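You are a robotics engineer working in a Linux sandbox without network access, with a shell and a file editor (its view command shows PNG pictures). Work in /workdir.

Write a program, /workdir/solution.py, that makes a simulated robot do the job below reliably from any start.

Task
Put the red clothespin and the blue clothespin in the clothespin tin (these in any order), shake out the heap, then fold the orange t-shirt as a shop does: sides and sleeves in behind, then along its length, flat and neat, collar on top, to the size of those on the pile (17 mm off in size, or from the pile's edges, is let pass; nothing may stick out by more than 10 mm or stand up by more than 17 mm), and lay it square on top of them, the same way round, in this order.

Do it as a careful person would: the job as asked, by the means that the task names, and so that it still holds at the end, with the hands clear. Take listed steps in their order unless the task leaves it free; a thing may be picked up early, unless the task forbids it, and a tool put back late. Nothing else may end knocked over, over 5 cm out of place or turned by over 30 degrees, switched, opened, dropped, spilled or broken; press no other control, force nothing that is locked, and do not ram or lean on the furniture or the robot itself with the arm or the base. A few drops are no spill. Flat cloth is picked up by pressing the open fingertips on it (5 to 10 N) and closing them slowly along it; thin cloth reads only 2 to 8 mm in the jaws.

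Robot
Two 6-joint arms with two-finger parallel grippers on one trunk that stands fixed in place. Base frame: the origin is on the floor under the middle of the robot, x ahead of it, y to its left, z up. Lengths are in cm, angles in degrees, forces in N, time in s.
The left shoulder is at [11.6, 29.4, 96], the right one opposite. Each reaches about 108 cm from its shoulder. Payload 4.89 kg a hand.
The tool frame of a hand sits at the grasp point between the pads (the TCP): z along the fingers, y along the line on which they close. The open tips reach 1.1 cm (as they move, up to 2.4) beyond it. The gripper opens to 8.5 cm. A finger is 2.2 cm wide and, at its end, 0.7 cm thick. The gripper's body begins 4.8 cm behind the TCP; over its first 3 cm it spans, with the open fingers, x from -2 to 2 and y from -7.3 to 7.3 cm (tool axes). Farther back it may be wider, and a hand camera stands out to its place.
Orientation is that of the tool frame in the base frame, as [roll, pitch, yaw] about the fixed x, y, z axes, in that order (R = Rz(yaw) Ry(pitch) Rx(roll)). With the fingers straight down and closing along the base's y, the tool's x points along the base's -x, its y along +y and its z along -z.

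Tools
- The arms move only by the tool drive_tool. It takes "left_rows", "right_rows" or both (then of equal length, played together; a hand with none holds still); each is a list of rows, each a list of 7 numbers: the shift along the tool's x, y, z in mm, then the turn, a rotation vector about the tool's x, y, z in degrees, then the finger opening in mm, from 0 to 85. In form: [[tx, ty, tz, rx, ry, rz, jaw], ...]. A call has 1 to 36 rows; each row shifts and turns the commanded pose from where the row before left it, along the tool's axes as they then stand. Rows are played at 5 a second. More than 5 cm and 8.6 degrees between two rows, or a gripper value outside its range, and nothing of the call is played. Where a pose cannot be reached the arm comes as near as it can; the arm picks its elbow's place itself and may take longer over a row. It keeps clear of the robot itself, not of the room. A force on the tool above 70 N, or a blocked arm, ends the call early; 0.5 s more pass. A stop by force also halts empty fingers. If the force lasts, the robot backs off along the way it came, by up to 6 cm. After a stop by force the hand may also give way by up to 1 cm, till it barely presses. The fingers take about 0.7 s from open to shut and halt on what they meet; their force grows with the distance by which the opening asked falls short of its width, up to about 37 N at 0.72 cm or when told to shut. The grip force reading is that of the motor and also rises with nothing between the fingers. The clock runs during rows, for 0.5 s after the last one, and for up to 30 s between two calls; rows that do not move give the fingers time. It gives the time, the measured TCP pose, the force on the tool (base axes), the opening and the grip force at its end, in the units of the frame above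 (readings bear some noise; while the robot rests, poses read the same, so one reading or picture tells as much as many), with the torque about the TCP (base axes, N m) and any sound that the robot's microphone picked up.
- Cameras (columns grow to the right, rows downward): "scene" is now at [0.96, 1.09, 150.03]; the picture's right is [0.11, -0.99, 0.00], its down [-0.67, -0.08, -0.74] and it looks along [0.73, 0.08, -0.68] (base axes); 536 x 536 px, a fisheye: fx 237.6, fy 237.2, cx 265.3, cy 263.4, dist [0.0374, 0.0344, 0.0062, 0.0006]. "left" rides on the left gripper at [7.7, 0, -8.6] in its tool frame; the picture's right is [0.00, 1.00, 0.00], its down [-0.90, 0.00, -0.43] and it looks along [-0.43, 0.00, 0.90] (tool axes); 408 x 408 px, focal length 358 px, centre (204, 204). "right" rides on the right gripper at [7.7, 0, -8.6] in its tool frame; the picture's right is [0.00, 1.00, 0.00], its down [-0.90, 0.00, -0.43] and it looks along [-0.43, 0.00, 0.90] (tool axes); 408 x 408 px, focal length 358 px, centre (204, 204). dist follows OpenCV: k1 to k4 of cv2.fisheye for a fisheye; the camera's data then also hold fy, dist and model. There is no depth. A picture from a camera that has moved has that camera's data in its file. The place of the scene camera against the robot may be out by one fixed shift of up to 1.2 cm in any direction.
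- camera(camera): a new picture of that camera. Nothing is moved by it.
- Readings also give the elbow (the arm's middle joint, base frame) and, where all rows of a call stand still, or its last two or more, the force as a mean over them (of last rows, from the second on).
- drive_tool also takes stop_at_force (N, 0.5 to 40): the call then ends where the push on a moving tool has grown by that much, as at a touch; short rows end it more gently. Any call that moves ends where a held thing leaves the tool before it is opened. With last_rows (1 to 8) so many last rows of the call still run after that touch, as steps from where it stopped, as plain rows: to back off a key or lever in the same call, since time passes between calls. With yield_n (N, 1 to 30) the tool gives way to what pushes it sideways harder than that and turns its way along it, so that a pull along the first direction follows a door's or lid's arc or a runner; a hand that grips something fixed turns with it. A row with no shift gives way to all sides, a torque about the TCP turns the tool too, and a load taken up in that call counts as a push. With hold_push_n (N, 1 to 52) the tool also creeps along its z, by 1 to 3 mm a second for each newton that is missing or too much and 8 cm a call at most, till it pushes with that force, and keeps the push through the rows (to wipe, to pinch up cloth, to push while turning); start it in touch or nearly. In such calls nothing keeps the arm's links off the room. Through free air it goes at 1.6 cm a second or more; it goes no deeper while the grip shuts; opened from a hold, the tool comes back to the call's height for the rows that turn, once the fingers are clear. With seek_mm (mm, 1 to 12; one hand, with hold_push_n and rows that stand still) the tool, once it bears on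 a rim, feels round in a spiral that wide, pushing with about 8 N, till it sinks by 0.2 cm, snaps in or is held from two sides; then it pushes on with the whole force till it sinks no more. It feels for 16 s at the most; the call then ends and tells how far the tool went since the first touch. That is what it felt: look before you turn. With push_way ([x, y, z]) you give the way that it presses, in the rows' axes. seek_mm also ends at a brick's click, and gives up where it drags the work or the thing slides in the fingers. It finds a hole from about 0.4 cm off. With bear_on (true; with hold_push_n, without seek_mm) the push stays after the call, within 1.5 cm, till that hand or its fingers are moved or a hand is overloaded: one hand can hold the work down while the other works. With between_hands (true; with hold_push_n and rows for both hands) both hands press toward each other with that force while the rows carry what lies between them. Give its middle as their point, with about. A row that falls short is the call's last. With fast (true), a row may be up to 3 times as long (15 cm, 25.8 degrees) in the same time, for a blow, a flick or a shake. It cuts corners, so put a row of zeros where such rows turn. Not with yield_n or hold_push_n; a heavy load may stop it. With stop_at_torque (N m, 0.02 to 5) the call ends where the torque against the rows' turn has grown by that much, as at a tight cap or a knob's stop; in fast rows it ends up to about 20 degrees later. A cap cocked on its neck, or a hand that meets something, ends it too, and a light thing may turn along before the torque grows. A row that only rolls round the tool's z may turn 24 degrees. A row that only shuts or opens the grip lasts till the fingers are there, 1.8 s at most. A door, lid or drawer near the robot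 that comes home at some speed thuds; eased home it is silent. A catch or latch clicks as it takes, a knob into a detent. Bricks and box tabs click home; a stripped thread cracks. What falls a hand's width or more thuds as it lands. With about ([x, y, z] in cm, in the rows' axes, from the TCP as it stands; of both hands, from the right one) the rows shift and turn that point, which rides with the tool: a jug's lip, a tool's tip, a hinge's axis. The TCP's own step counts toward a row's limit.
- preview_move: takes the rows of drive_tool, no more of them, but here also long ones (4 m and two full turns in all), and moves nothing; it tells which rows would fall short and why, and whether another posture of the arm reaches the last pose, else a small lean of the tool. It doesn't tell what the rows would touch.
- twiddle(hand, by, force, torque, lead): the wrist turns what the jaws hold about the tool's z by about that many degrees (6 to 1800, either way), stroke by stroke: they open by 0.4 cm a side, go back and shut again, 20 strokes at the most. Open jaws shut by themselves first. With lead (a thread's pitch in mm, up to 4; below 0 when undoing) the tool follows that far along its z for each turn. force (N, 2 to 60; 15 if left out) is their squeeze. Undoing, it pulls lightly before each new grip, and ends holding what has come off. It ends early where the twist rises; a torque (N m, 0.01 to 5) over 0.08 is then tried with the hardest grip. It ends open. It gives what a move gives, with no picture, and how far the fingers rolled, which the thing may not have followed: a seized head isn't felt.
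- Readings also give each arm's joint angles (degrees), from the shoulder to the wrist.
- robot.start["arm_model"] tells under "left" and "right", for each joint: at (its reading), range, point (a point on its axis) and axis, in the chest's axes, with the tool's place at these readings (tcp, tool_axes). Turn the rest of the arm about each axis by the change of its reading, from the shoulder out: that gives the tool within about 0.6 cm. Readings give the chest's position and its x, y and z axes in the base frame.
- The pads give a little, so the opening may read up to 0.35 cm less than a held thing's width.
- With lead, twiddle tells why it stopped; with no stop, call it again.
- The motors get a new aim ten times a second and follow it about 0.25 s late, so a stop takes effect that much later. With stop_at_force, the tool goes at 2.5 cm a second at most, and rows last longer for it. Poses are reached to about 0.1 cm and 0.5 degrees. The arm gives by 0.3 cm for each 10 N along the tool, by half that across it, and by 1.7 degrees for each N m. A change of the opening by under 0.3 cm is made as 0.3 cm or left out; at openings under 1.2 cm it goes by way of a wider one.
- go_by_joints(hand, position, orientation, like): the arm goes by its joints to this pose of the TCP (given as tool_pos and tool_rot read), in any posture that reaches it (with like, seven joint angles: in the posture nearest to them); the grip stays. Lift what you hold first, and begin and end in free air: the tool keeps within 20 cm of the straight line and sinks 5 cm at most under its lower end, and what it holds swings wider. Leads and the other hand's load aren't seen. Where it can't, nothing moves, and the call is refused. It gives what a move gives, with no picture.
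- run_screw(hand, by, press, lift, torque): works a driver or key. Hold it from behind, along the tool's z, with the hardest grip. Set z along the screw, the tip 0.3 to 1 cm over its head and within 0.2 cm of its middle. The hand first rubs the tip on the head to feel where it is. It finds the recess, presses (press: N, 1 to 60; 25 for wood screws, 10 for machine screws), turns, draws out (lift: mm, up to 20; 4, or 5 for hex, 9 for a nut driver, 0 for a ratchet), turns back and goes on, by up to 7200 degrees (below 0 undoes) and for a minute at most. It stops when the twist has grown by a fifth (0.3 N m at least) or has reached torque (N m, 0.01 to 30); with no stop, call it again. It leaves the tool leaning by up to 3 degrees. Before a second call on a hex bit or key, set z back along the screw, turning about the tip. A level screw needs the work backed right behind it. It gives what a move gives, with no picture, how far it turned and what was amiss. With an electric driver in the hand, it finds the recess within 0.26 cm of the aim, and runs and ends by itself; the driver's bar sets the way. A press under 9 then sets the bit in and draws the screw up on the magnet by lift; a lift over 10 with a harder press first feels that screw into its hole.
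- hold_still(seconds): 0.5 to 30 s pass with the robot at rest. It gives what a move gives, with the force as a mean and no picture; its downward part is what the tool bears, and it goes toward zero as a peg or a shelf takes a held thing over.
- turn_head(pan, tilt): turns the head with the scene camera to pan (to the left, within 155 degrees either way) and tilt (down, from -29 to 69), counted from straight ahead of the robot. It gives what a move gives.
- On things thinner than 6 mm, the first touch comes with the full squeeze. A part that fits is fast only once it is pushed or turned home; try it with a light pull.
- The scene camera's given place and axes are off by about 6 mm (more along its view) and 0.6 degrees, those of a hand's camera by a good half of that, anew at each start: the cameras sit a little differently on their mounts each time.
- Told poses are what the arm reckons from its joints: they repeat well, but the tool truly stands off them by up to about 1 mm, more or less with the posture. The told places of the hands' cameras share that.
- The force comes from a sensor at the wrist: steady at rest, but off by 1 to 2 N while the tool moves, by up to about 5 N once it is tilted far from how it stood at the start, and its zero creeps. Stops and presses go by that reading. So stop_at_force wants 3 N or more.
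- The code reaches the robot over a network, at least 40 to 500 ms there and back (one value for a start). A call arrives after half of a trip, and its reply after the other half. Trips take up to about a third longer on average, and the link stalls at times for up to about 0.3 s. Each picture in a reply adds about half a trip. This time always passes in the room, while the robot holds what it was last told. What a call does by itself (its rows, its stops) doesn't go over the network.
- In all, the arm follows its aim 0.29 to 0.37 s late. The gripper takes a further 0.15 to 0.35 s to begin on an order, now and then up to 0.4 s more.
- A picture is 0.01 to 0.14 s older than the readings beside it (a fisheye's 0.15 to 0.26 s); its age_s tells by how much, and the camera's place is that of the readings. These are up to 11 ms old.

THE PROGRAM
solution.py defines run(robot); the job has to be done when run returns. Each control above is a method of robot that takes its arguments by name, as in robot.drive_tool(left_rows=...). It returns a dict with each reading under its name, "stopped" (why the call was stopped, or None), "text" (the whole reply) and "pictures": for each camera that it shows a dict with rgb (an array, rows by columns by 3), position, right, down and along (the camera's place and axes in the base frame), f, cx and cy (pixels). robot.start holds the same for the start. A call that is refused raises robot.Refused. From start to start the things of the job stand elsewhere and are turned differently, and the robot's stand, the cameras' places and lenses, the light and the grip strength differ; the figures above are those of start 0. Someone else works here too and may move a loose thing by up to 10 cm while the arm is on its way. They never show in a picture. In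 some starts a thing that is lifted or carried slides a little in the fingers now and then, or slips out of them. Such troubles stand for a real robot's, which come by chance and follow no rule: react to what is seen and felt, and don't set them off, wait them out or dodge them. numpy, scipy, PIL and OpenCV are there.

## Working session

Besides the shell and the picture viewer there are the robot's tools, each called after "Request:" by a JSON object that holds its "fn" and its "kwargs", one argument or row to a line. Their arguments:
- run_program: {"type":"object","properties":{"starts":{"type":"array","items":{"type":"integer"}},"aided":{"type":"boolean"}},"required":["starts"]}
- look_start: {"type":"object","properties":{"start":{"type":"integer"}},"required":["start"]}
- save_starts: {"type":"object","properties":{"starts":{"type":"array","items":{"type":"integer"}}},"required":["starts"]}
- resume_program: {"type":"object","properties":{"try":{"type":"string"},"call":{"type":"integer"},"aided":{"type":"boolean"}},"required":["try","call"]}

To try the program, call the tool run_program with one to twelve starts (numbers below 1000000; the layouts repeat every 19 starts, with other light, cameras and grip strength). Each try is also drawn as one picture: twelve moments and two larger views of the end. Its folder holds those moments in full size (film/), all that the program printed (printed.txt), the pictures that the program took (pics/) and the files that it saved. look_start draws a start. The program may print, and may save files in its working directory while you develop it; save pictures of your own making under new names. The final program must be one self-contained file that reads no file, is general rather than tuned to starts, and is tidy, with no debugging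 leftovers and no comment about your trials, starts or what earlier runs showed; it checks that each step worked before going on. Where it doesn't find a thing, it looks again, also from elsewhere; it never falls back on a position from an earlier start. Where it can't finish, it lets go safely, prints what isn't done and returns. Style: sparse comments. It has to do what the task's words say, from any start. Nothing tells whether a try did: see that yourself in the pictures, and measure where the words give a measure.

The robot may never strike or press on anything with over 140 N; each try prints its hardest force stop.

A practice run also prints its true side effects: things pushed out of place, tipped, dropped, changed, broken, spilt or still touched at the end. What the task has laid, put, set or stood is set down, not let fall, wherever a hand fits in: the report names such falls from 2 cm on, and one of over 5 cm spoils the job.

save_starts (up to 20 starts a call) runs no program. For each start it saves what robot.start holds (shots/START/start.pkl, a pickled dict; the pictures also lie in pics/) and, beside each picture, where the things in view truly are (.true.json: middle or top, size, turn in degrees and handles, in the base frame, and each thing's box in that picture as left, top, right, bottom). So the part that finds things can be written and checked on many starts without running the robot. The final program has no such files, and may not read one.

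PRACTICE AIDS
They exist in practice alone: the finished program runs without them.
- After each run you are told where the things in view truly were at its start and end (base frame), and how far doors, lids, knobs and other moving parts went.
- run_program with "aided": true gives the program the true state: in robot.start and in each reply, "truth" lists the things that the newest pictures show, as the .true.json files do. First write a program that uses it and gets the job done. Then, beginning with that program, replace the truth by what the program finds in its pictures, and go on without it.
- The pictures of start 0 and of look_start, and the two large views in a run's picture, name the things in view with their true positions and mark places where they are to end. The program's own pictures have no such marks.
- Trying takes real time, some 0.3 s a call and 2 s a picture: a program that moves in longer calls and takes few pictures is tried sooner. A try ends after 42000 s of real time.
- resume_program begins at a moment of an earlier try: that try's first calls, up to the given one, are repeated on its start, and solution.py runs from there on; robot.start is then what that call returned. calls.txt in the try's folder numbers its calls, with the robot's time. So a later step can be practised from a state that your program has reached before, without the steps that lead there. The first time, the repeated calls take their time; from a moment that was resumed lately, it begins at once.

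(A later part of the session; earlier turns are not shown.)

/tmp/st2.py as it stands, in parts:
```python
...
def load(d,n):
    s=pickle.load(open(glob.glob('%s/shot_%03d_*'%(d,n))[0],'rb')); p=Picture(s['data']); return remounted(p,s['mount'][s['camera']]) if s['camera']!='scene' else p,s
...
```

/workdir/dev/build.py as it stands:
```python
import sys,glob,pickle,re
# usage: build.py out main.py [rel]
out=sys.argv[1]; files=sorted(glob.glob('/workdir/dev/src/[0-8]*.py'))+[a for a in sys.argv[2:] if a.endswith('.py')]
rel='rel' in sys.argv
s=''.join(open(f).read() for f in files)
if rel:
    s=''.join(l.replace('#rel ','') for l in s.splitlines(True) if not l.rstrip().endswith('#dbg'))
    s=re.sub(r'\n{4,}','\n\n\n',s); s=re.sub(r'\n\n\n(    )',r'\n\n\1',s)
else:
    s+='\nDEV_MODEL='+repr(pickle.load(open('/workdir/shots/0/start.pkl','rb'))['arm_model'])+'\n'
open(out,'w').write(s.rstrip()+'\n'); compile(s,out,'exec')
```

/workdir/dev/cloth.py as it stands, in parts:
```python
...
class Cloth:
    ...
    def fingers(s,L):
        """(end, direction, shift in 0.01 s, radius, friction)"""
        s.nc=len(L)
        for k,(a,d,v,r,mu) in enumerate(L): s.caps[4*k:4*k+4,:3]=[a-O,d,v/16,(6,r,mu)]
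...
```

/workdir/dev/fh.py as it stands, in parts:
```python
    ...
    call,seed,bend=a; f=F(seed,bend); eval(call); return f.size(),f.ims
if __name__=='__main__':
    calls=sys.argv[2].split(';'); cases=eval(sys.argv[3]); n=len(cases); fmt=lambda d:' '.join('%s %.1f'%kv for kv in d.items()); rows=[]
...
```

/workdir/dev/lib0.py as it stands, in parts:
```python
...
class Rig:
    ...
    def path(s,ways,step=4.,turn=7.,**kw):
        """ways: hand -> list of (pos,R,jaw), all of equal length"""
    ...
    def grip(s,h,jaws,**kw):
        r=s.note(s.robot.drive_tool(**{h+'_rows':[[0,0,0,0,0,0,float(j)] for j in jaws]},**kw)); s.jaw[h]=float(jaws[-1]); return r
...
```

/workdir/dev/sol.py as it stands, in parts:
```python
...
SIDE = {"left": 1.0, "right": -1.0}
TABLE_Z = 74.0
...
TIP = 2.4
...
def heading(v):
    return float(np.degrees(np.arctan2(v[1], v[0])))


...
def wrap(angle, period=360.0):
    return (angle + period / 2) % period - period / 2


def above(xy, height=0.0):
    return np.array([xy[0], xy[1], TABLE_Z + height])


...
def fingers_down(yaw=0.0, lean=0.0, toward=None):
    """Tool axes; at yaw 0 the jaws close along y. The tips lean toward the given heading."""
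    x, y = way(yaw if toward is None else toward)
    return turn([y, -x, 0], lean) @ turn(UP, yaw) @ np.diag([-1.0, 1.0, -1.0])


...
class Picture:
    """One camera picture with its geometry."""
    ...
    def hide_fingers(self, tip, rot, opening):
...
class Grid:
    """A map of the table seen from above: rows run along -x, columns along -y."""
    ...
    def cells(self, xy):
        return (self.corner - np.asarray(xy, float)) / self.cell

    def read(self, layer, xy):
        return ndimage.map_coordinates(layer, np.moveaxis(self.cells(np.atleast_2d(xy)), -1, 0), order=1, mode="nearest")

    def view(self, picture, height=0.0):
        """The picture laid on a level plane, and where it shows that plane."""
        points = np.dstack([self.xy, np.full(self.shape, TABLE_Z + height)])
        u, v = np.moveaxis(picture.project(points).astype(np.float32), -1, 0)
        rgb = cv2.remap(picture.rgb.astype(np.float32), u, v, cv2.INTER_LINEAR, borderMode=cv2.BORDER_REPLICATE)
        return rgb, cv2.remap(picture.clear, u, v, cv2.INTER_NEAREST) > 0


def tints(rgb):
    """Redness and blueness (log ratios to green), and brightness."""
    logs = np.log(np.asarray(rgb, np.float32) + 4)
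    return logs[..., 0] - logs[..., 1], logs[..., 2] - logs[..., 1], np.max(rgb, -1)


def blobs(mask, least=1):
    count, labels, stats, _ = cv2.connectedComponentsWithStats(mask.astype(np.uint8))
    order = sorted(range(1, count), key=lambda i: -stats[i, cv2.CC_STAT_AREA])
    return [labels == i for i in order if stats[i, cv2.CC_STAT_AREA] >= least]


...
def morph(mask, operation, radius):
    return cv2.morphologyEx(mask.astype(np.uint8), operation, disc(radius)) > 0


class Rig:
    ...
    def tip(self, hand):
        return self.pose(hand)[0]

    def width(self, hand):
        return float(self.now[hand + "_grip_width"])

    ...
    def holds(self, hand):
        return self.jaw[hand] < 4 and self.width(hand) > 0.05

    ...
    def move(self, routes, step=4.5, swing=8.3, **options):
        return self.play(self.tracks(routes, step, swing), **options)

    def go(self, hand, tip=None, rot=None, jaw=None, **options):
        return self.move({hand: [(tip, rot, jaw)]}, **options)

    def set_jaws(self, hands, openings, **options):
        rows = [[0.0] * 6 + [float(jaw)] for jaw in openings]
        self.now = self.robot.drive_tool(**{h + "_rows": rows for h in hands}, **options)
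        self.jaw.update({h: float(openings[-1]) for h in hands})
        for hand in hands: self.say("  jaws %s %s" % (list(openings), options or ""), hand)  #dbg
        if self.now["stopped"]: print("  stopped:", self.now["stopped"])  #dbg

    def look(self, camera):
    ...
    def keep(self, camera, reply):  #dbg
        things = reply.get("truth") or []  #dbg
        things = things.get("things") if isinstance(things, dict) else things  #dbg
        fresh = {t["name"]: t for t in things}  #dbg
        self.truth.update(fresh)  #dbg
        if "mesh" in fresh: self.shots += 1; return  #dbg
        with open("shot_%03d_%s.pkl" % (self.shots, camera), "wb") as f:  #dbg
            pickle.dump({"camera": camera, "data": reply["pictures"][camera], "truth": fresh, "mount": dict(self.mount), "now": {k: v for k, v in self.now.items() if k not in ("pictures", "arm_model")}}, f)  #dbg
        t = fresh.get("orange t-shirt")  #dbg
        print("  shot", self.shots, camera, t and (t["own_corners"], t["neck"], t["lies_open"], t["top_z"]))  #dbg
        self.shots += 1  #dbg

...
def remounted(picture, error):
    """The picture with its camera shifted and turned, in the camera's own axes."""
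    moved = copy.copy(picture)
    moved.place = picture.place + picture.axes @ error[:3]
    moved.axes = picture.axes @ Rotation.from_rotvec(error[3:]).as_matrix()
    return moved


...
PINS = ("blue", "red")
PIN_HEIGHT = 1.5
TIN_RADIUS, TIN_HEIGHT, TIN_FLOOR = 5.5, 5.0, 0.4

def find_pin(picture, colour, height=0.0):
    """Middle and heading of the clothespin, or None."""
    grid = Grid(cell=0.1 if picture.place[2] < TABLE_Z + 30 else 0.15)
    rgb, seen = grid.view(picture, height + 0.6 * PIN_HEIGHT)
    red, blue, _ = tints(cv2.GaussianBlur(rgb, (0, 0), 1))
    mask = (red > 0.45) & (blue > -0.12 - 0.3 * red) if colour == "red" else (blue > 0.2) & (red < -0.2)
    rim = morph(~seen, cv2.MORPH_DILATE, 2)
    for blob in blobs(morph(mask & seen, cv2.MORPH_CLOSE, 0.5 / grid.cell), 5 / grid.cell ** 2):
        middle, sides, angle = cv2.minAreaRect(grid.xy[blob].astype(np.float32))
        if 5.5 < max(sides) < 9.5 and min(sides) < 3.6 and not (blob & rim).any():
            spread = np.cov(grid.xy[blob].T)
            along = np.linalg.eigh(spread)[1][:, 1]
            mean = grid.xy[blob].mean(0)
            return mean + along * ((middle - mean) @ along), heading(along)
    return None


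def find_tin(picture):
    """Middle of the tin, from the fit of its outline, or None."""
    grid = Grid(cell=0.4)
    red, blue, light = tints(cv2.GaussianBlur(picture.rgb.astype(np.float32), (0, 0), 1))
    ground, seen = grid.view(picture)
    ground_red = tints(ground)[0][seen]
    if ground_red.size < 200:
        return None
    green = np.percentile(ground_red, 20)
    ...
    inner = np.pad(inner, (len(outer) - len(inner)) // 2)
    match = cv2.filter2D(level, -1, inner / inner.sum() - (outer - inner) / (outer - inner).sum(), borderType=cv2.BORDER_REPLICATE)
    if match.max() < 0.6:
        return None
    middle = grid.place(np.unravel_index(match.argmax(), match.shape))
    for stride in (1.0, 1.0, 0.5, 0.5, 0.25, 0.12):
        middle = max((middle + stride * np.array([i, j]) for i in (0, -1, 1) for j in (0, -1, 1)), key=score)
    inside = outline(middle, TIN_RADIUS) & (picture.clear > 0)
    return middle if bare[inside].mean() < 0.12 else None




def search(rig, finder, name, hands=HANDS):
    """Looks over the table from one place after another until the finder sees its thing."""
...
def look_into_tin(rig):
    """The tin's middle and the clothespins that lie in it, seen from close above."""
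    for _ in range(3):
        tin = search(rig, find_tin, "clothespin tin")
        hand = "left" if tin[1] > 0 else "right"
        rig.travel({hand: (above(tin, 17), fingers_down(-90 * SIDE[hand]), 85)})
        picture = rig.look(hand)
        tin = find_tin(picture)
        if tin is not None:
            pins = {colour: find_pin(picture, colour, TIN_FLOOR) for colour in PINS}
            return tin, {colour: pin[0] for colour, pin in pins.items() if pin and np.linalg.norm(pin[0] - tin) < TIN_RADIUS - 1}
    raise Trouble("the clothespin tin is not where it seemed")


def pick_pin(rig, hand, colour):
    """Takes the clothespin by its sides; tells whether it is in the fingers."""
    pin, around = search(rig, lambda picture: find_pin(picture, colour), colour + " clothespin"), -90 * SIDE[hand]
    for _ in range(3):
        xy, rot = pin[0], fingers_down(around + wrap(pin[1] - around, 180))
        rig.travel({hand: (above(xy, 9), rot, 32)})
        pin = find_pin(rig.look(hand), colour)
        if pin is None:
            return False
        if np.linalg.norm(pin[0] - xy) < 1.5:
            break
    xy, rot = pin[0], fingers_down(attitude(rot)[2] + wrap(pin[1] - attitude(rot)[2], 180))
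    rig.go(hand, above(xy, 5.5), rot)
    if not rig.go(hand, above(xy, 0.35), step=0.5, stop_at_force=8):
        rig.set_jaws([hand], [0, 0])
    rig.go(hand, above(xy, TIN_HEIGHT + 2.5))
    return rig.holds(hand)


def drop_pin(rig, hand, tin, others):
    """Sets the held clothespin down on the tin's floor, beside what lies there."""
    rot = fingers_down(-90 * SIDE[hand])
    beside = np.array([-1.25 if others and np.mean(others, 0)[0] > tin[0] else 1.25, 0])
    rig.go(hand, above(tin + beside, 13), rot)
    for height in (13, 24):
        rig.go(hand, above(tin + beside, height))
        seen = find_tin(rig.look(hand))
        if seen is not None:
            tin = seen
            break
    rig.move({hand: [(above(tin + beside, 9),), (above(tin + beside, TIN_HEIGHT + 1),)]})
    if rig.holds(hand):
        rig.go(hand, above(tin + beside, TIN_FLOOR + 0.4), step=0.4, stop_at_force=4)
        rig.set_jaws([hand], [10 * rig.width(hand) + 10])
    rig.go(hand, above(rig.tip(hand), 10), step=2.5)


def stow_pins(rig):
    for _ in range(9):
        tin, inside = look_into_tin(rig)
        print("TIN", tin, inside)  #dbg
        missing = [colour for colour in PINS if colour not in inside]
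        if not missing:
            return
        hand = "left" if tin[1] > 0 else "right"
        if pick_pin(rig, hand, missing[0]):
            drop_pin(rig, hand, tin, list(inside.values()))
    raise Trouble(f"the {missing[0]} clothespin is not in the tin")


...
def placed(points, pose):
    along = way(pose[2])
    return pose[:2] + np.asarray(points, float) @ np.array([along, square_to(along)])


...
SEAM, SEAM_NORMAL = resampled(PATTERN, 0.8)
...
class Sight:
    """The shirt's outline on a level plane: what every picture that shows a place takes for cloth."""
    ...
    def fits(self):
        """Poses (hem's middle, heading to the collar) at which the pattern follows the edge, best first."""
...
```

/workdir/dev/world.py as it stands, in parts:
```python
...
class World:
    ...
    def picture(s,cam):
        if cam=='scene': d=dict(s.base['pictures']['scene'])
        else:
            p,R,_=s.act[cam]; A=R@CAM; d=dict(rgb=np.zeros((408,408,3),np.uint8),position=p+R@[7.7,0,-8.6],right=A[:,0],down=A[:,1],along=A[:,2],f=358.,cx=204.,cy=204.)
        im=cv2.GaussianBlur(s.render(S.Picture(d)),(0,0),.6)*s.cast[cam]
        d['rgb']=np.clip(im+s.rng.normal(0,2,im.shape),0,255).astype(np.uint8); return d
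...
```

```bash
cd /workdir; python3 dev/build.py dev/sol.py; cat > /tmp/pv.py <<'EOF'
import sys,pickle,cv2,numpy as np,glob
sys.path.insert(0,'/workdir/dev')
ims=[]
for a in sys.argv[1:]:
    d,n=a.split(':'); f=glob.glob('/workdir/runs/%s/shot_%03d_*.pkl'%(d,int(n)))[0]
    s=pickle.load(open(f,'rb')); im=np.ascontiguousarray(s['data']['rgb'][...,::-1]).astype(np.uint8); im=cv2.resize(im,(408,408)); cv2.putText(im,a,(3,13),0,0.45,(0,255,255),1); ims.append(im)
ims+=[ims[0]*0]*(-len(ims)%4)
cv2.imwrite('/tmp/o.png',np.vstack([np.hstack(ims[i:i+4]) for i in range(0,len(ims),4)]))
EOF
python3 /tmp/pv.py 009_start10:14 009_start10:16 009_start18:14 009_start18:19 009_start11:19 009_start12:14 009_start12:16 009_start16:19
```

```text
(no output)
```

View /tmp/o.png

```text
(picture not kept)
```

```bash
cd /workdir; cat > /tmp/pin2.py <<'EOF'
import sys,pickle,cv2,numpy as np,glob
sys.path.insert(0,'/workdir/dev')
from sol import *
for a in "009_start10:14 009_start18:14 009_start18:19 009_start11:19 009_start12:14 009_start16:19 009_start10:9 009_start11:9 009_start16:9 009_start10:11 009_start18:11 009_start11:11".split():
    d,n=a.split(':'); f=glob.glob('/workdir/runs/%s/shot_%03d_*.pkl'%(d,int(n)))[0]
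    s=pickle.load(open(f,'rb')); p=remounted(Picture(s['data']),s['mount']['left'])
    grid=Grid(cell=0.1); rgb,seen=grid.view(p,1.3); red,blue,_=tints(cv2.GaussianBlur(rgb,(0,0),1))
    out=[]
    for name,mask in (('red',(red > 0.45) & (blue > -0.12 - 0.3 * red)),('blue',(blue > 0.2) & (red < -0.2)),('blue2',(blue > 0.14) & (blue-red>0.25))):
        b=blobs(morph(mask&seen,cv2.MORPH_CLOSE,5),100)
        out.append((name,[(round(x.sum()*.01,1),np.round(cv2.minAreaRect(grid.xy[x].astype(np.float32))[1],1).tolist()) for x in b[:2]]))
    print(a,out)
EOF
python3 /tmp/pin2.py; cat dev/rows.py; ls runs/009_start{7,9,15,16}/top*
```

```text
009_start10:14 [('red', []), ('blue', [(np.float64(5.4), [5.2, 1.2])]), ('blue2', [(np.float64(8.6), [7.1, 1.6])])]
009_start18:14 [('red', []), ('blue', [(np.float64(5.5), [5.5, 1.2])]), ('blue2', [(np.float64(8.3), [1.5, 6.7])])]
009_start18:19 [('red', []), ('blue', [(np.float64(3.1), [1.0, 3.4])]), ('blue2', [(np.float64(8.4), [1.6, 6.7])])]
009_start11:19 [('red', [(np.float64(9.5), [1.6, 7.0])]), ('blue', [(np.float64(3.3), [3.6, 1.1])]), ('blue2', [(np.float64(8.2), [7.0, 1.5])])]
009_start12:14 [('red', []), ('blue', [(np.float64(5.5), [5.3, 1.1])]), ('blue2', [(np.float64(9.7), [7.2, 1.7])])]
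009_start16:19 [('red', [(np.float64(8.7), [1.6, 7.3])]), ('blue', [(np.float64(5.7), [5.6, 1.3])]), ('blue2', [(np.float64(10.0), [7.2, 1.7])])]
009_start10:9 [('red', []), ('blue', [(np.float64(13.4), [2.2, 7.4])]), ('blue2', [(np.float64(14.2), [2.2, 7.6])])]
009_start11:9 [('red', []), ('blue', [(np.float64(1.2), [3.1, 0.6])]), ('blue2', [(np.float64(1.4), [3.3, 0.7])])]
009_start16:9 [('red', []), ('blue', [(np.float64(15.2), [2.5, 7.4])]), ('blue2', [(np.float64(16.0), [2.6, 7.5])])]
009_start10:11 [('red', [(np.float64(11.3), [2.1, 6.7])]), ('blue', [(np.float64(9.7), [1.7, 7.4])]), ('blue2', [(np.float64(10.4), [1.8, 7.5])])]
009_start18:11 [('red', [(np.float64(11.4), [7.4, 1.9])]), ('blue', [(np.float64(10.1), [1.8, 7.3])]), ('blue2', [(np.float64(10.6), [1.9, 7.5])])]
009_start11:11 [('red', [(np.float64(11.8), [7.5, 2.0])]), ('blue', [(np.float64(10.0), [1.8, 7.4])]), ('blue2', [(np.float64(10.9), [1.9, 7.5])])]
import sys,glob,cv2,numpy as np
# rows.py scale first count dirs...   one row of top views per dir
scale,first,n=float(sys.argv[1]),int(sys.argv[2]),int(sys.argv[3]); rows=[]
for d in sys.argv[4:]:
    fs=sorted(glob.glob(d+'/top_*.png'))[first:][:n]; ims=[]
    for f in fs:
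        im=cv2.imread(f)[:305,:400]; im=cv2.resize(im,None,fx=scale,fy=scale,interpolation=cv2.INTER_AREA); cv2.putText(im,d.split('start')[-1]+'/'+f[-6:-4],(2,12),0,0.42,(0,255,255),1); ims.append(im)
    if ims: rows.append(np.hstack(ims+[ims[0]*0]*(n-len(ims))))
cv2.imwrite('/tmp/o.png',np.vstack(rows))
runs/009_start15/top_030.png
runs/009_start15/top_032.png
runs/009_start15/top_034.png
runs/009_start15/top_036.png
runs/009_start15/top_039.png
runs/009_start15/top_041.png
runs/009_start15/top_043.png
runs/009_start15/top_045.png
runs/009_start15/top_048.png
runs/009_start15/top_051.png
runs/009_start15/top_054.png
runs/009_start15/top_057.png
runs/009_start16/top_024.png
runs/009_start16/top_026.png
runs/009_start16/top_028.png
runs/009_start16/top_030.png
runs/009_start16/top_032.png
runs/009_start16/top_034.png
runs/009_start16/top_036.png
runs/009_start16/top_038.png
runs/009_start16/top_041.png
runs/009_start16/top_044.png
runs/009_start16/top_047.png
runs/009_start16/top_050.png
runs/009_start7/top_024.png
runs/009_start7/top_026.png
runs/009_start7/top_028.png
runs/009_start7/top_030.png
runs/009_start7/top_033.png
runs/009_start7/top_036.png
runs/009_start7/top_039.png
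runs/009_start7/top_042.png
runs/009_start7/top_045.png
runs/009_start7/top_048.png
runs/009_start7/top_050.png
runs/009_start7/top_053.png
runs/009_start9/top_024.png
runs/009_start9/top_026.png
runs/009_start9/top_028.png
runs/009_start9/top_030.png
runs/009_start9/top_033.png
runs/009_start9/top_036.png
runs/009_start9/top_039.png
runs/009_start9/top_042.png
runs/009_start9/top_045.png
runs/009_start9/top_048.png
runs/009_start9/top_050.png
runs/009_start9/top_053.png
```

```bash
cd /workdir; python3 - <<'EOF'
import re
p='dev/src/10_pins.py'; s=open(p).read()
a=s.index('def find_pin('); b=s.index('def find_tin(')
s=s[:a]+'''def pin_patches(picture, colour, height):
    """Places on the table of each patch of the clothespin's colour that is wholly in view, with its area."""
    grid = Grid(cell=0.1 if picture.place[2] < TABLE_Z + 30 else 0.15)
    rgb, seen = grid.view(picture, height + 0.6 * PIN_HEIGHT)
    red, blue, _ = tints(cv2.GaussianBlur(rgb, (0, 0), 1))
    mask = (red > 0.45) & (blue > -0.12 - 0.3 * red) if colour == "red" else (blue > 0.14) & (blue - red > 0.25)
    rim = morph(~seen, cv2.MORPH_DILATE, 2)
    patches = blobs(morph(mask & seen, cv2.MORPH_CLOSE, 0.5 / grid.cell), 2.5 / grid.cell ** 2)
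    return [(grid.xy[patch], patch.sum() * grid.cell ** 2) for patch in patches if not (patch & rim).any()]


def find_pin(picture, colour, tin):
    """Middle and heading of the clothespin outside the tin, or None."""
    for points, area in pin_patches(picture, colour, 0):
        middle, sides, _ = cv2.minAreaRect(points.astype(np.float32))
        if area > 5 and 5.5 < max(sides) < 9.5 and min(sides) < 3.6 and np.linalg.norm(middle - tin) > TIN_RADIUS:
            along, mean = np.linalg.eigh(np.cov(points.T))[1][:, 1], points.mean(0)
            return mean + along * ((middle - mean) @ along), heading(along)
    return None


def pins_in(picture, tin):
    """The middles of the clothespins that lie in the tin."""
    middles = [(colour, points.mean(0)) for colour in PINS for points, _ in pin_patches(picture, colour, TIN_FLOOR)]
    return {colour: middle for colour, middle in middles if np.linalg.norm(middle - tin) < TIN_RADIUS - 1}


'''+s[b:]
s=s.replace('''            pins = {colour: find_pin(picture, colour, TIN_FLOOR) for colour in PINS}
            return tin, {colour: pin[0] for colour, pin in pins.items() if pin and np.linalg.norm(pin[0] - tin) < TIN_RADIUS - 1}
''','''            return tin, pins_in(picture, tin)
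''')
s=s.replace('def pick_pin(rig, hand, colour):','def pick_pin(rig, hand, colour, tin):').replace('lambda picture: find_pin(picture, colour), colour + " clothespin"), -90 * SIDE[hand]','lambda picture: find_pin(picture, colour, tin), colour + " clothespin"), -90 * SIDE[hand]').replace('pin = find_pin(rig.look(hand), colour)','pin = find_pin(rig.look(hand), colour, tin)')
a=s.index('def drop_pin('); b=s.index('def stow_pins(')
s=s[:a]+'''def set_pin_down(rig, hand, tin, others):
    """Sets the held clothespin down on the tin's floor, beside what lies there; tries anew where it meets the rim."""
    rot = fingers_down(-90 * SIDE[hand])
    beside = np.array([-1.25 if others and np.mean(others, 0)[0] > tin[0] else 1.25, 0])
    for aside in (0, 1, -1, 1.8, -1.8):
        for height in (13, 24):
            rig.go(hand, above(tin + beside, height), rot)
            seen = find_tin(rig.look(hand))
            if seen is not None:
                tin = seen
                break
        place = tin + beside + (0, aside)
        rig.move({hand: [(above(place, 9),), (above(place, TIN_HEIGHT + 1),)]})
        if not rig.holds(hand):
            break
        rig.go(hand, above(place, TIN_FLOOR + 0.4), step=0.4, stop_at_force=4)
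        if rig.tip(hand)[2] < TABLE_Z + TIN_HEIGHT - 1.6:
            rig.set_jaws([hand], [10 * rig.width(hand) + 10])
            break
    rig.go(hand, above(rig.tip(hand), 10), step=2.5)


'''+s[b:]
s=s.replace('''        if pick_pin(rig, hand, missing[0]):
            drop_pin(rig, hand, tin, list(inside.values()))
''','''        origin = pick_pin(rig, hand, missing[0], tin)
        if rig.holds(hand):
            set_pin_down(rig, hand, tin, list(inside.values()))
        if rig.holds(hand):
            put_pin_back(rig, hand, *origin)
''')
s=s.replace('''    """Takes the clothespin by its sides; tells whether it is in the fingers."""''','''    """Takes the clothespin by its sides, unless it is gone; gives the pose of that grip."""''')
s=s.replace('''        if pin is None:
            return False''','''        if pin is None:
            return None''').replace('''    return rig.holds(hand)
''','''    return xy, rot


def put_pin_back(rig, hand, xy, rot):
    rig.move({hand: [(above(xy, 10), rot), (above(xy, 4),)]})
    rig.go(hand, above(xy, 0.4), step=0.4, stop_at_force=4)
    rig.set_jaws([hand], [32])
''')
s=s.replace('''    return middle if bare[inside].mean() < 0.12 else None




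''','''    return middle if bare[inside].mean() < 0.12 else None


''')
open(p,'w').write(s)
EOF
python3 dev/build.py dev/sol.py; cat > /tmp/pin3.py <<'EOF'
import sys,pickle,cv2,numpy as np,glob
sys.path.insert(0,'/workdir/dev')
from sol import *
bad=0;n=0
for d in sorted(glob.glob('/workdir/runs/00[5-9]_start*')):
  for f in sorted(glob.glob(d+'/shot_*_left.pkl'))[4:45]:
    s=pickle.load(open(f,'rb'))
    if 'mount' not in s: continue
    p=remounted(Picture(s['data']),s['mount']['left']); now=s['now']
    rot=Rotation.from_euler('xyz',now['left_tool_rot'],degrees=True).as_matrix(); tip=np.array(now['left_tool_pos'])+TIP*rot[:,2]; p.hide_fingers(tip,rot,now['left_grip_width'])
    T=s['truth']
    if abs(tip[2]-91)<.3 and now['left_grip_width']>8 and 'clothespin tin' in T:
        tin=find_tin(p); t=T['clothespin tin']; key='middle' if 'middle' in t else 'top'
        got=pins_in(p,tin); true={c for c in PINS if c+' clothespin' in T and np.linalg.norm(np.array((T[c+' clothespin'].get('middle') or T[c+' clothespin'].get('top'))[:2])-tin)<5}
        n+=1
        if set(got)!=true: print('BAD',f,got,true)
    elif np.linalg.norm(tip-(68,38,100))<.5 or abs(tip[2]-83)<.3 and abs(now['left_grip_width']-3.2)<.1:
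        for c in PINS:
            r=find_pin(p,c,np.zeros(2)); t=T.get(c+' clothespin'); 
            if t is None:
                if r: print('FALSE',f,c,r)
                continue
            m=np.array((t.get('middle') or t.get('top'))[:2])
            if m[0]<79 and (c=='blue' or tip[2]>90 or np.linalg.norm(m-tip[:2])<2):
                n+=1
                if r is None and (tip[2]>90 or np.linalg.norm(m-tip[:2])<2) or r and np.linalg.norm(r[0]-m)>.45: print('OFF',f,c,r,m)
print(n)
EOF
time python3 /tmp/pin3.py
```

```text
Traceback (most recent call last):
  File "/tmp/pin3.py", line 23, in <module>
    m=np.array((t.get('middle') or t.get('top'))[:2])
               ~~~~~~~~~~~~~~~~~~~~~~~~~~~~~~~~~^^^^
TypeError: 'NoneType' object is not subscriptable

real	0m1.509s
user	0m1.177s
sys	0m0.201s
```

```bash
cd /workdir; python3 dev/rows.py 0.5 3 9 runs/009_start{7,9,15,16,8,13,14,17}
```

```text
(no output)
```

View /tmp/o.png

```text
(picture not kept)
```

```bash
cd /workdir; cat > /tmp/big.py <<'EOF'
import sys,pickle,cv2,numpy as np,glob
sys.path.insert(0,'/workdir/dev')
from sol import *
def pic(d,n):
    f=glob.glob('/workdir/runs/%s/shot_%03d_*.pkl'%(d,n))[0]; s=pickle.load(open(f,'rb')); c=s['camera']
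    if c=='scene': return Picture(s['data']),s
    p=remounted(Picture(s['data']),s['mount'][c]); now=s['now']
    rot=Rotation.from_euler('xyz',now[c+'_tool_rot'],degrees=True).as_matrix(); tip=np.array(now[c+'_tool_pos'])+TIP*rot[:,2]; p.hide_fingers(tip,rot,now[c+'_grip_width'])
    return p,s
def sight_of(a,level=0.3):
    d,n=a.split(':'); d=d if '_' in d else '009_start'+d
    (p,s),(q,t)=pic(d,int(n)-2),pic(d,int(n)-1); return Sight([p,q],level),t
if __name__=='__main__':
  ims=[]; cols=int(sys.argv[1])
  for a in sys.argv[2:]:
    S,t=sight_of(a); im=np.clip((S.rgb-S.rgb[S.mask].mean(0))*2+(190,120,60),0,255).astype(np.uint8); im[~S.mask]=np.clip(S.rgb[~S.mask],0,255)
    im=cv2.resize(im,None,fx=1.5,fy=1.5); px=lambda xy: np.round(1.5*S.grid.cells(np.asarray(xy)[..., :2])[..., ::-1]).astype(np.int32)
    sc,pose=max(((s+8*(abs(wrap(p[2]-90))<25),p) for s,p in S.fits()),key=lambda f:f[0])
    for p in px(placed(SEAM,pose)): cv2.circle(im,tuple(map(int,p)),1,(0,255,0),-1)
    T=t['truth'].get('orange t-shirt')
    if T:
        for p in T['own_corners']+[T['neck']]: cv2.circle(im,tuple(map(int,px(p))),3,(0,255,255),-1)
    c=px(placed((22,0),pose)); im=np.pad(im,((200,200),(200,200),(0,0)))[c[1]+200-215:c[1]+200+215,c[0]+200-200:c[0]+200+200].copy()
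    cv2.putText(im,'%s %s A%d s%d'%(a,pose.round().tolist(),S.area,sc),(3,13),0,0.45,(255,255,0),1); ims.append(im)
  ims+=[ims[0]*0]*(-len(ims)%cols)
  cv2.imwrite('/tmp/o.png',np.vstack([np.hstack(ims[i:i+cols]) for i in range(0,len(ims),cols)])[...,::-1])
EOF
python3 /tmp/big.py 4 7:33 7:39 9:33 9:39 14:33 15:48 16:44 16:47 8:38 13:44 17:36 15:54; python3 - <<'EOF'
import pickle
s=pickle.load(open('/workdir/runs/009_start10/shot_010_left.pkl','rb')); print(s['truth'])
EOF
```

```text
{'red clothespin': {'name': 'red clothespin', 'centre': [68.2, 43.9, 74.7], 'size': [7.4, 1.8, 1.5], 'yaw': -79.0, 'tilt': 0, 'foot_top_z': [74.0, 75.5]}, 'clothespin tin inside': {'name': 'clothespin tin inside', 'top': [87.2, 45.6, 74.4], 'size': [7.2, 7.2], 'yaw': -113.0}, 'blue clothespin': {'name': 'blue clothespin', 'centre': [74.8, 38.3, 74.7], 'size': [7.4, 1.8, 1.5], 'yaw': -85.0, 'tilt': 0, 'foot_top_z': [74.0, 75.5]}, 'orange t-shirt': {'name': 'orange t-shirt', 'centre': [85.3, 0.4, 76.8], 'corners': [[79.9, -10.3, 75.2], [96.5, 1.5, 75.1], [87.2, 12.8, 74.7], [75.6, -1.5, 77.8]], 'top_z': 81.3, 'own_corners': [[85.1, -6.2, 74.2], [92.9, -1.3, 74.2], [94.8, 2.3, 74.1], [78.4, -5.8, 74.1]], 'lies_open': 0.2, 'neck': [85.0, 10.6, 74.2]}, 'folded yellow t-shirt': {'name': 'folded yellow t-shirt', 'centre': [78.5, -28.9, 75.8], 'size': [18.9, 22.9, 2.1], 'yaw': -81.0, 'tilt': 0, 'foot_top_z': [74.6, 77.0]}, 'folded blue t-shirt': {'name': 'folded blue t-shirt', 'centre': [78.5, -29.9, 77.9], 'size': [18.9, 22.9, 2.1], 'yaw': -78.0, 'tilt': 0, 'foot_top_z': [76.9, 79.0]}, 'laundry board': {'name': 'laundry board', 'centre': [78.2, -29.6, 74.4], 'size': [24.0, 28.0, 0.8], 'yaw': -79.0, 'tilt': 0, 'foot_top_z': [74.0, 74.8]}, 'clothespin tin': {'name': 'clothespin tin', 'centre': [87.2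, 45.6, 76.5], 'size': [11.0, 11.0, 5.0], 'yaw': -113.0, 'tilt': 0, 'foot_top_z': [74.0, 79.0]}}
```

View /tmp/o.png

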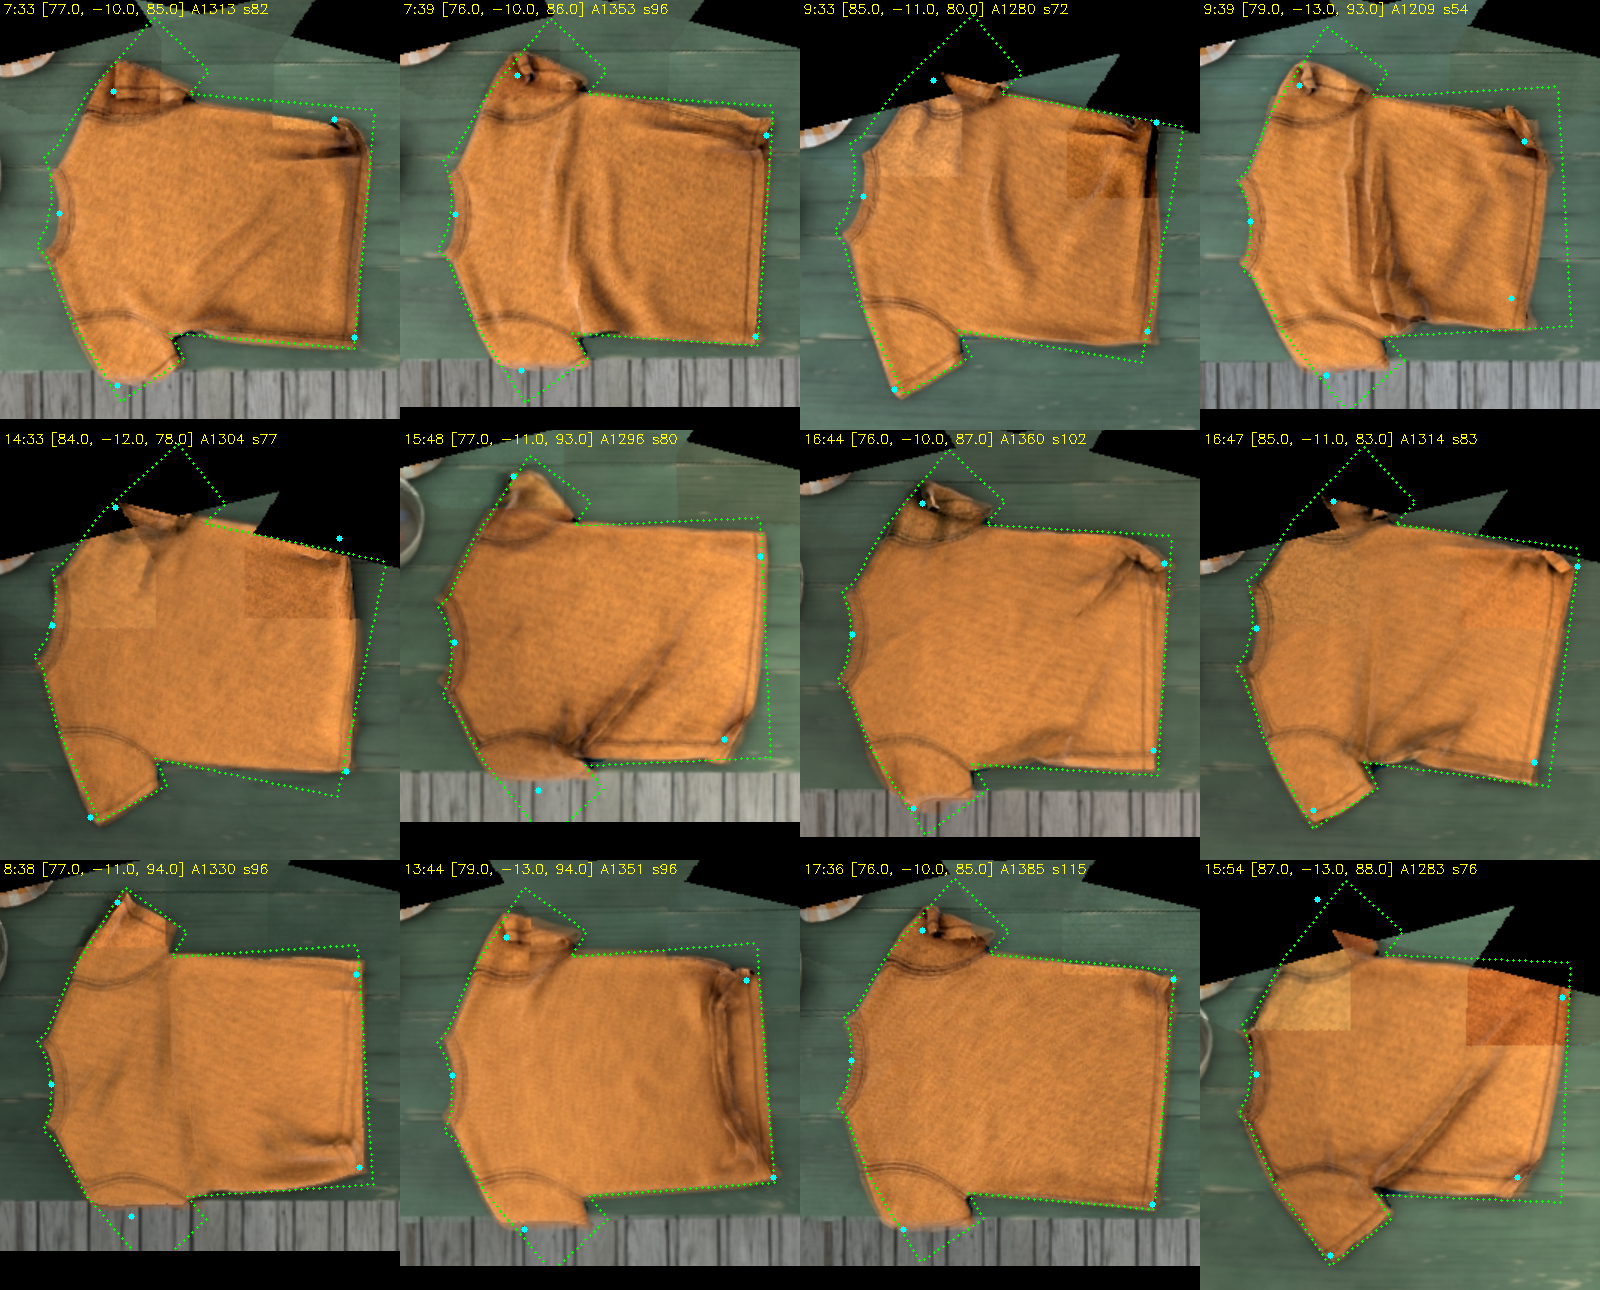

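```bash
cd /workdir; sed -i "s/(T\[c+' clothespin'\].get('middle') or T\[c+' clothespin'\].get('top'))/T[c+' clothespin']['centre']/; s/(t.get('middle') or t.get('top'))/t['centre']/" /tmp/pin3.py; (time python3 /tmp/pin3.py) 2>&1 | cut -c1-200 | tail -20; for k in 7 8 9 12 13 14 15 16 17; do grep -A3 "^SHUT" runs/009_start$k/log.txt | awk '/^SHUT/{printf "\n%s ", $0; next} /^\[/{printf "%s w%s ", $1, $(NF-1)}'; done | sort | cut -c1-200
```

```text
173

real	0m40.975s
user	0m36.350s
sys	0m5.054s

SHUT {'shut': (0.3, 0.3, 0.3), 'how': None, 'lifted': None} [116.0|258] w2.6 [116.0|258] w8.52 [117.8|286] w2.64 
SHUT {'shut': (0.3, 0.3, 0.3), 'how': None, 'lifted': None} [126.2|794] w2.6 [126.2|794] w8.51 [127.7|818] w2.6 
SHUT {'shut': (0.3, 0.3, 0.3), 'how': None, 'lifted': None} [153.1|849] w2.59 [153.1|849] w8.53 [154.8|875] w2.63 
SHUT {'shut': (1, 1, 1), 'how': None, 'lifted': 0} [143.6|860] w2.6 [143.6|860] w8.51 [145.1|882] w2.6 
SHUT {'shut': (1, 1, 1), 'how': None, 'lifted': 0} [178.7|416] w2.6 [178.7|416] w8.53 [180.6|458] w2.73 
SHUT {'shut': (2, 2, 2), 'how': None, 'lifted': None} [120.0|280] w2.6 [120.0|280] w8.51 [121.5|313] w2.64 
SHUT {'shut': (2, 2, 2), 'how': None, 'lifted': None} [120.7|671] w2.56 [120.7|671] w8.52 [122.3|688] w2.6 
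SHUT {'shut': (2, 2, 2), 'how': None, 'lifted': None} [212.2|1053] w2.56 [212.2|1053] w8.53 [214.0|1078] w2.6 
SHUT {'shut': (2, 2, 2), 'how': None, 'lifted': None} [95.4|217] w2.63 [95.4|217] w8.51 [96.9|245] w2.66 
SHUT {'shut': (7, 3.5, 3.5, 0, 0), 'how': None, 'lifted': None} [108.5|236] w2.64 [108.5|236] w8.51 [110.2|262] w2.67 
SHUT {'shut': (7, 3.5, 3.5, 0, 0), 'how': None, 'lifted': None} [120.4|679] w2.63 [120.4|679] w8.51 [122.0|696] w2.66 
SHUT {'shut': (7, 3.5, 3.5, 0, 0), 'how': None, 'lifted': None} [132.0|858] w2.6 [132.0|858] w8.53 [133.6|881] w2.6 
SHUT {'shut': (9, 4, 4), 'how': None, 'lifted': 0} [124.9|286] w2.59 [124.9|286] w8.53 [126.5|325] w2.63 
SHUT {'shut': (9, 4, 4), 'how': None, 'lifted': 0} [150.7|970] w2.64 [150.7|970] w8.52 [152.5|988] w2.64 
SHUT {'shut': (9, 4, 4), 'how': None, 'lifted': 0} [95.0|215] w2.64 [95.0|215] w8.52 [96.5|239] w2.68 
SHUT {'shut': None, 'how': {'fast': True}, 'lifted': None} [102.2|235] w2.56 [102.2|235] w8.53 [103.8|261] w2.6 
SHUT {'shut': None, 'how': {'fast': True}, 'lifted': None} [142.7|1006] w2.57 [142.7|1006] w8.51 [144.4|1025] w2.61 
SHUT {'shut': None, 'how': {'fast': True}, 'lifted': None} [97.3|220] w2.56 [97.3|220] w8.51 [98.8|244] w2.6 
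```

```bash
cd /workdir; python3 - <<'EOF'
import json,glob,numpy as np
for k in range(19):
    T={}
    for f in glob.glob('shots/%d/pics/*.true.json'%k)+glob.glob('shots/%d/*.true.json'%k):
        d=json.load(open(f)); d=d.get('things',d) if isinstance(d,dict) else d
        for t in d: T[t['name']]=t
    b=T['laundry board']; a=np.radians(b['yaw']+90); e=b['centre'][1]+12*abs(np.cos(a))+14*abs(np.sin(a))
    t=T['clothespin tin']['centre']
    print(k,'tin',t[:2],'edge',round(t[1]-5.5,1),'board',b['centre'][:2],b['yaw']+90,'edge',round(e,1),'gap',round(t[1]-5.5-e,1), [ (n,T[n].get('centre',[0,0])[:2]) for n in T if not any(w in n for w in ('shirt','clothespin','board'))])
EOF
```

```text
Traceback (most recent call last):
  File "<stdin>", line 7, in <module>
KeyError: 'laundry board'
```

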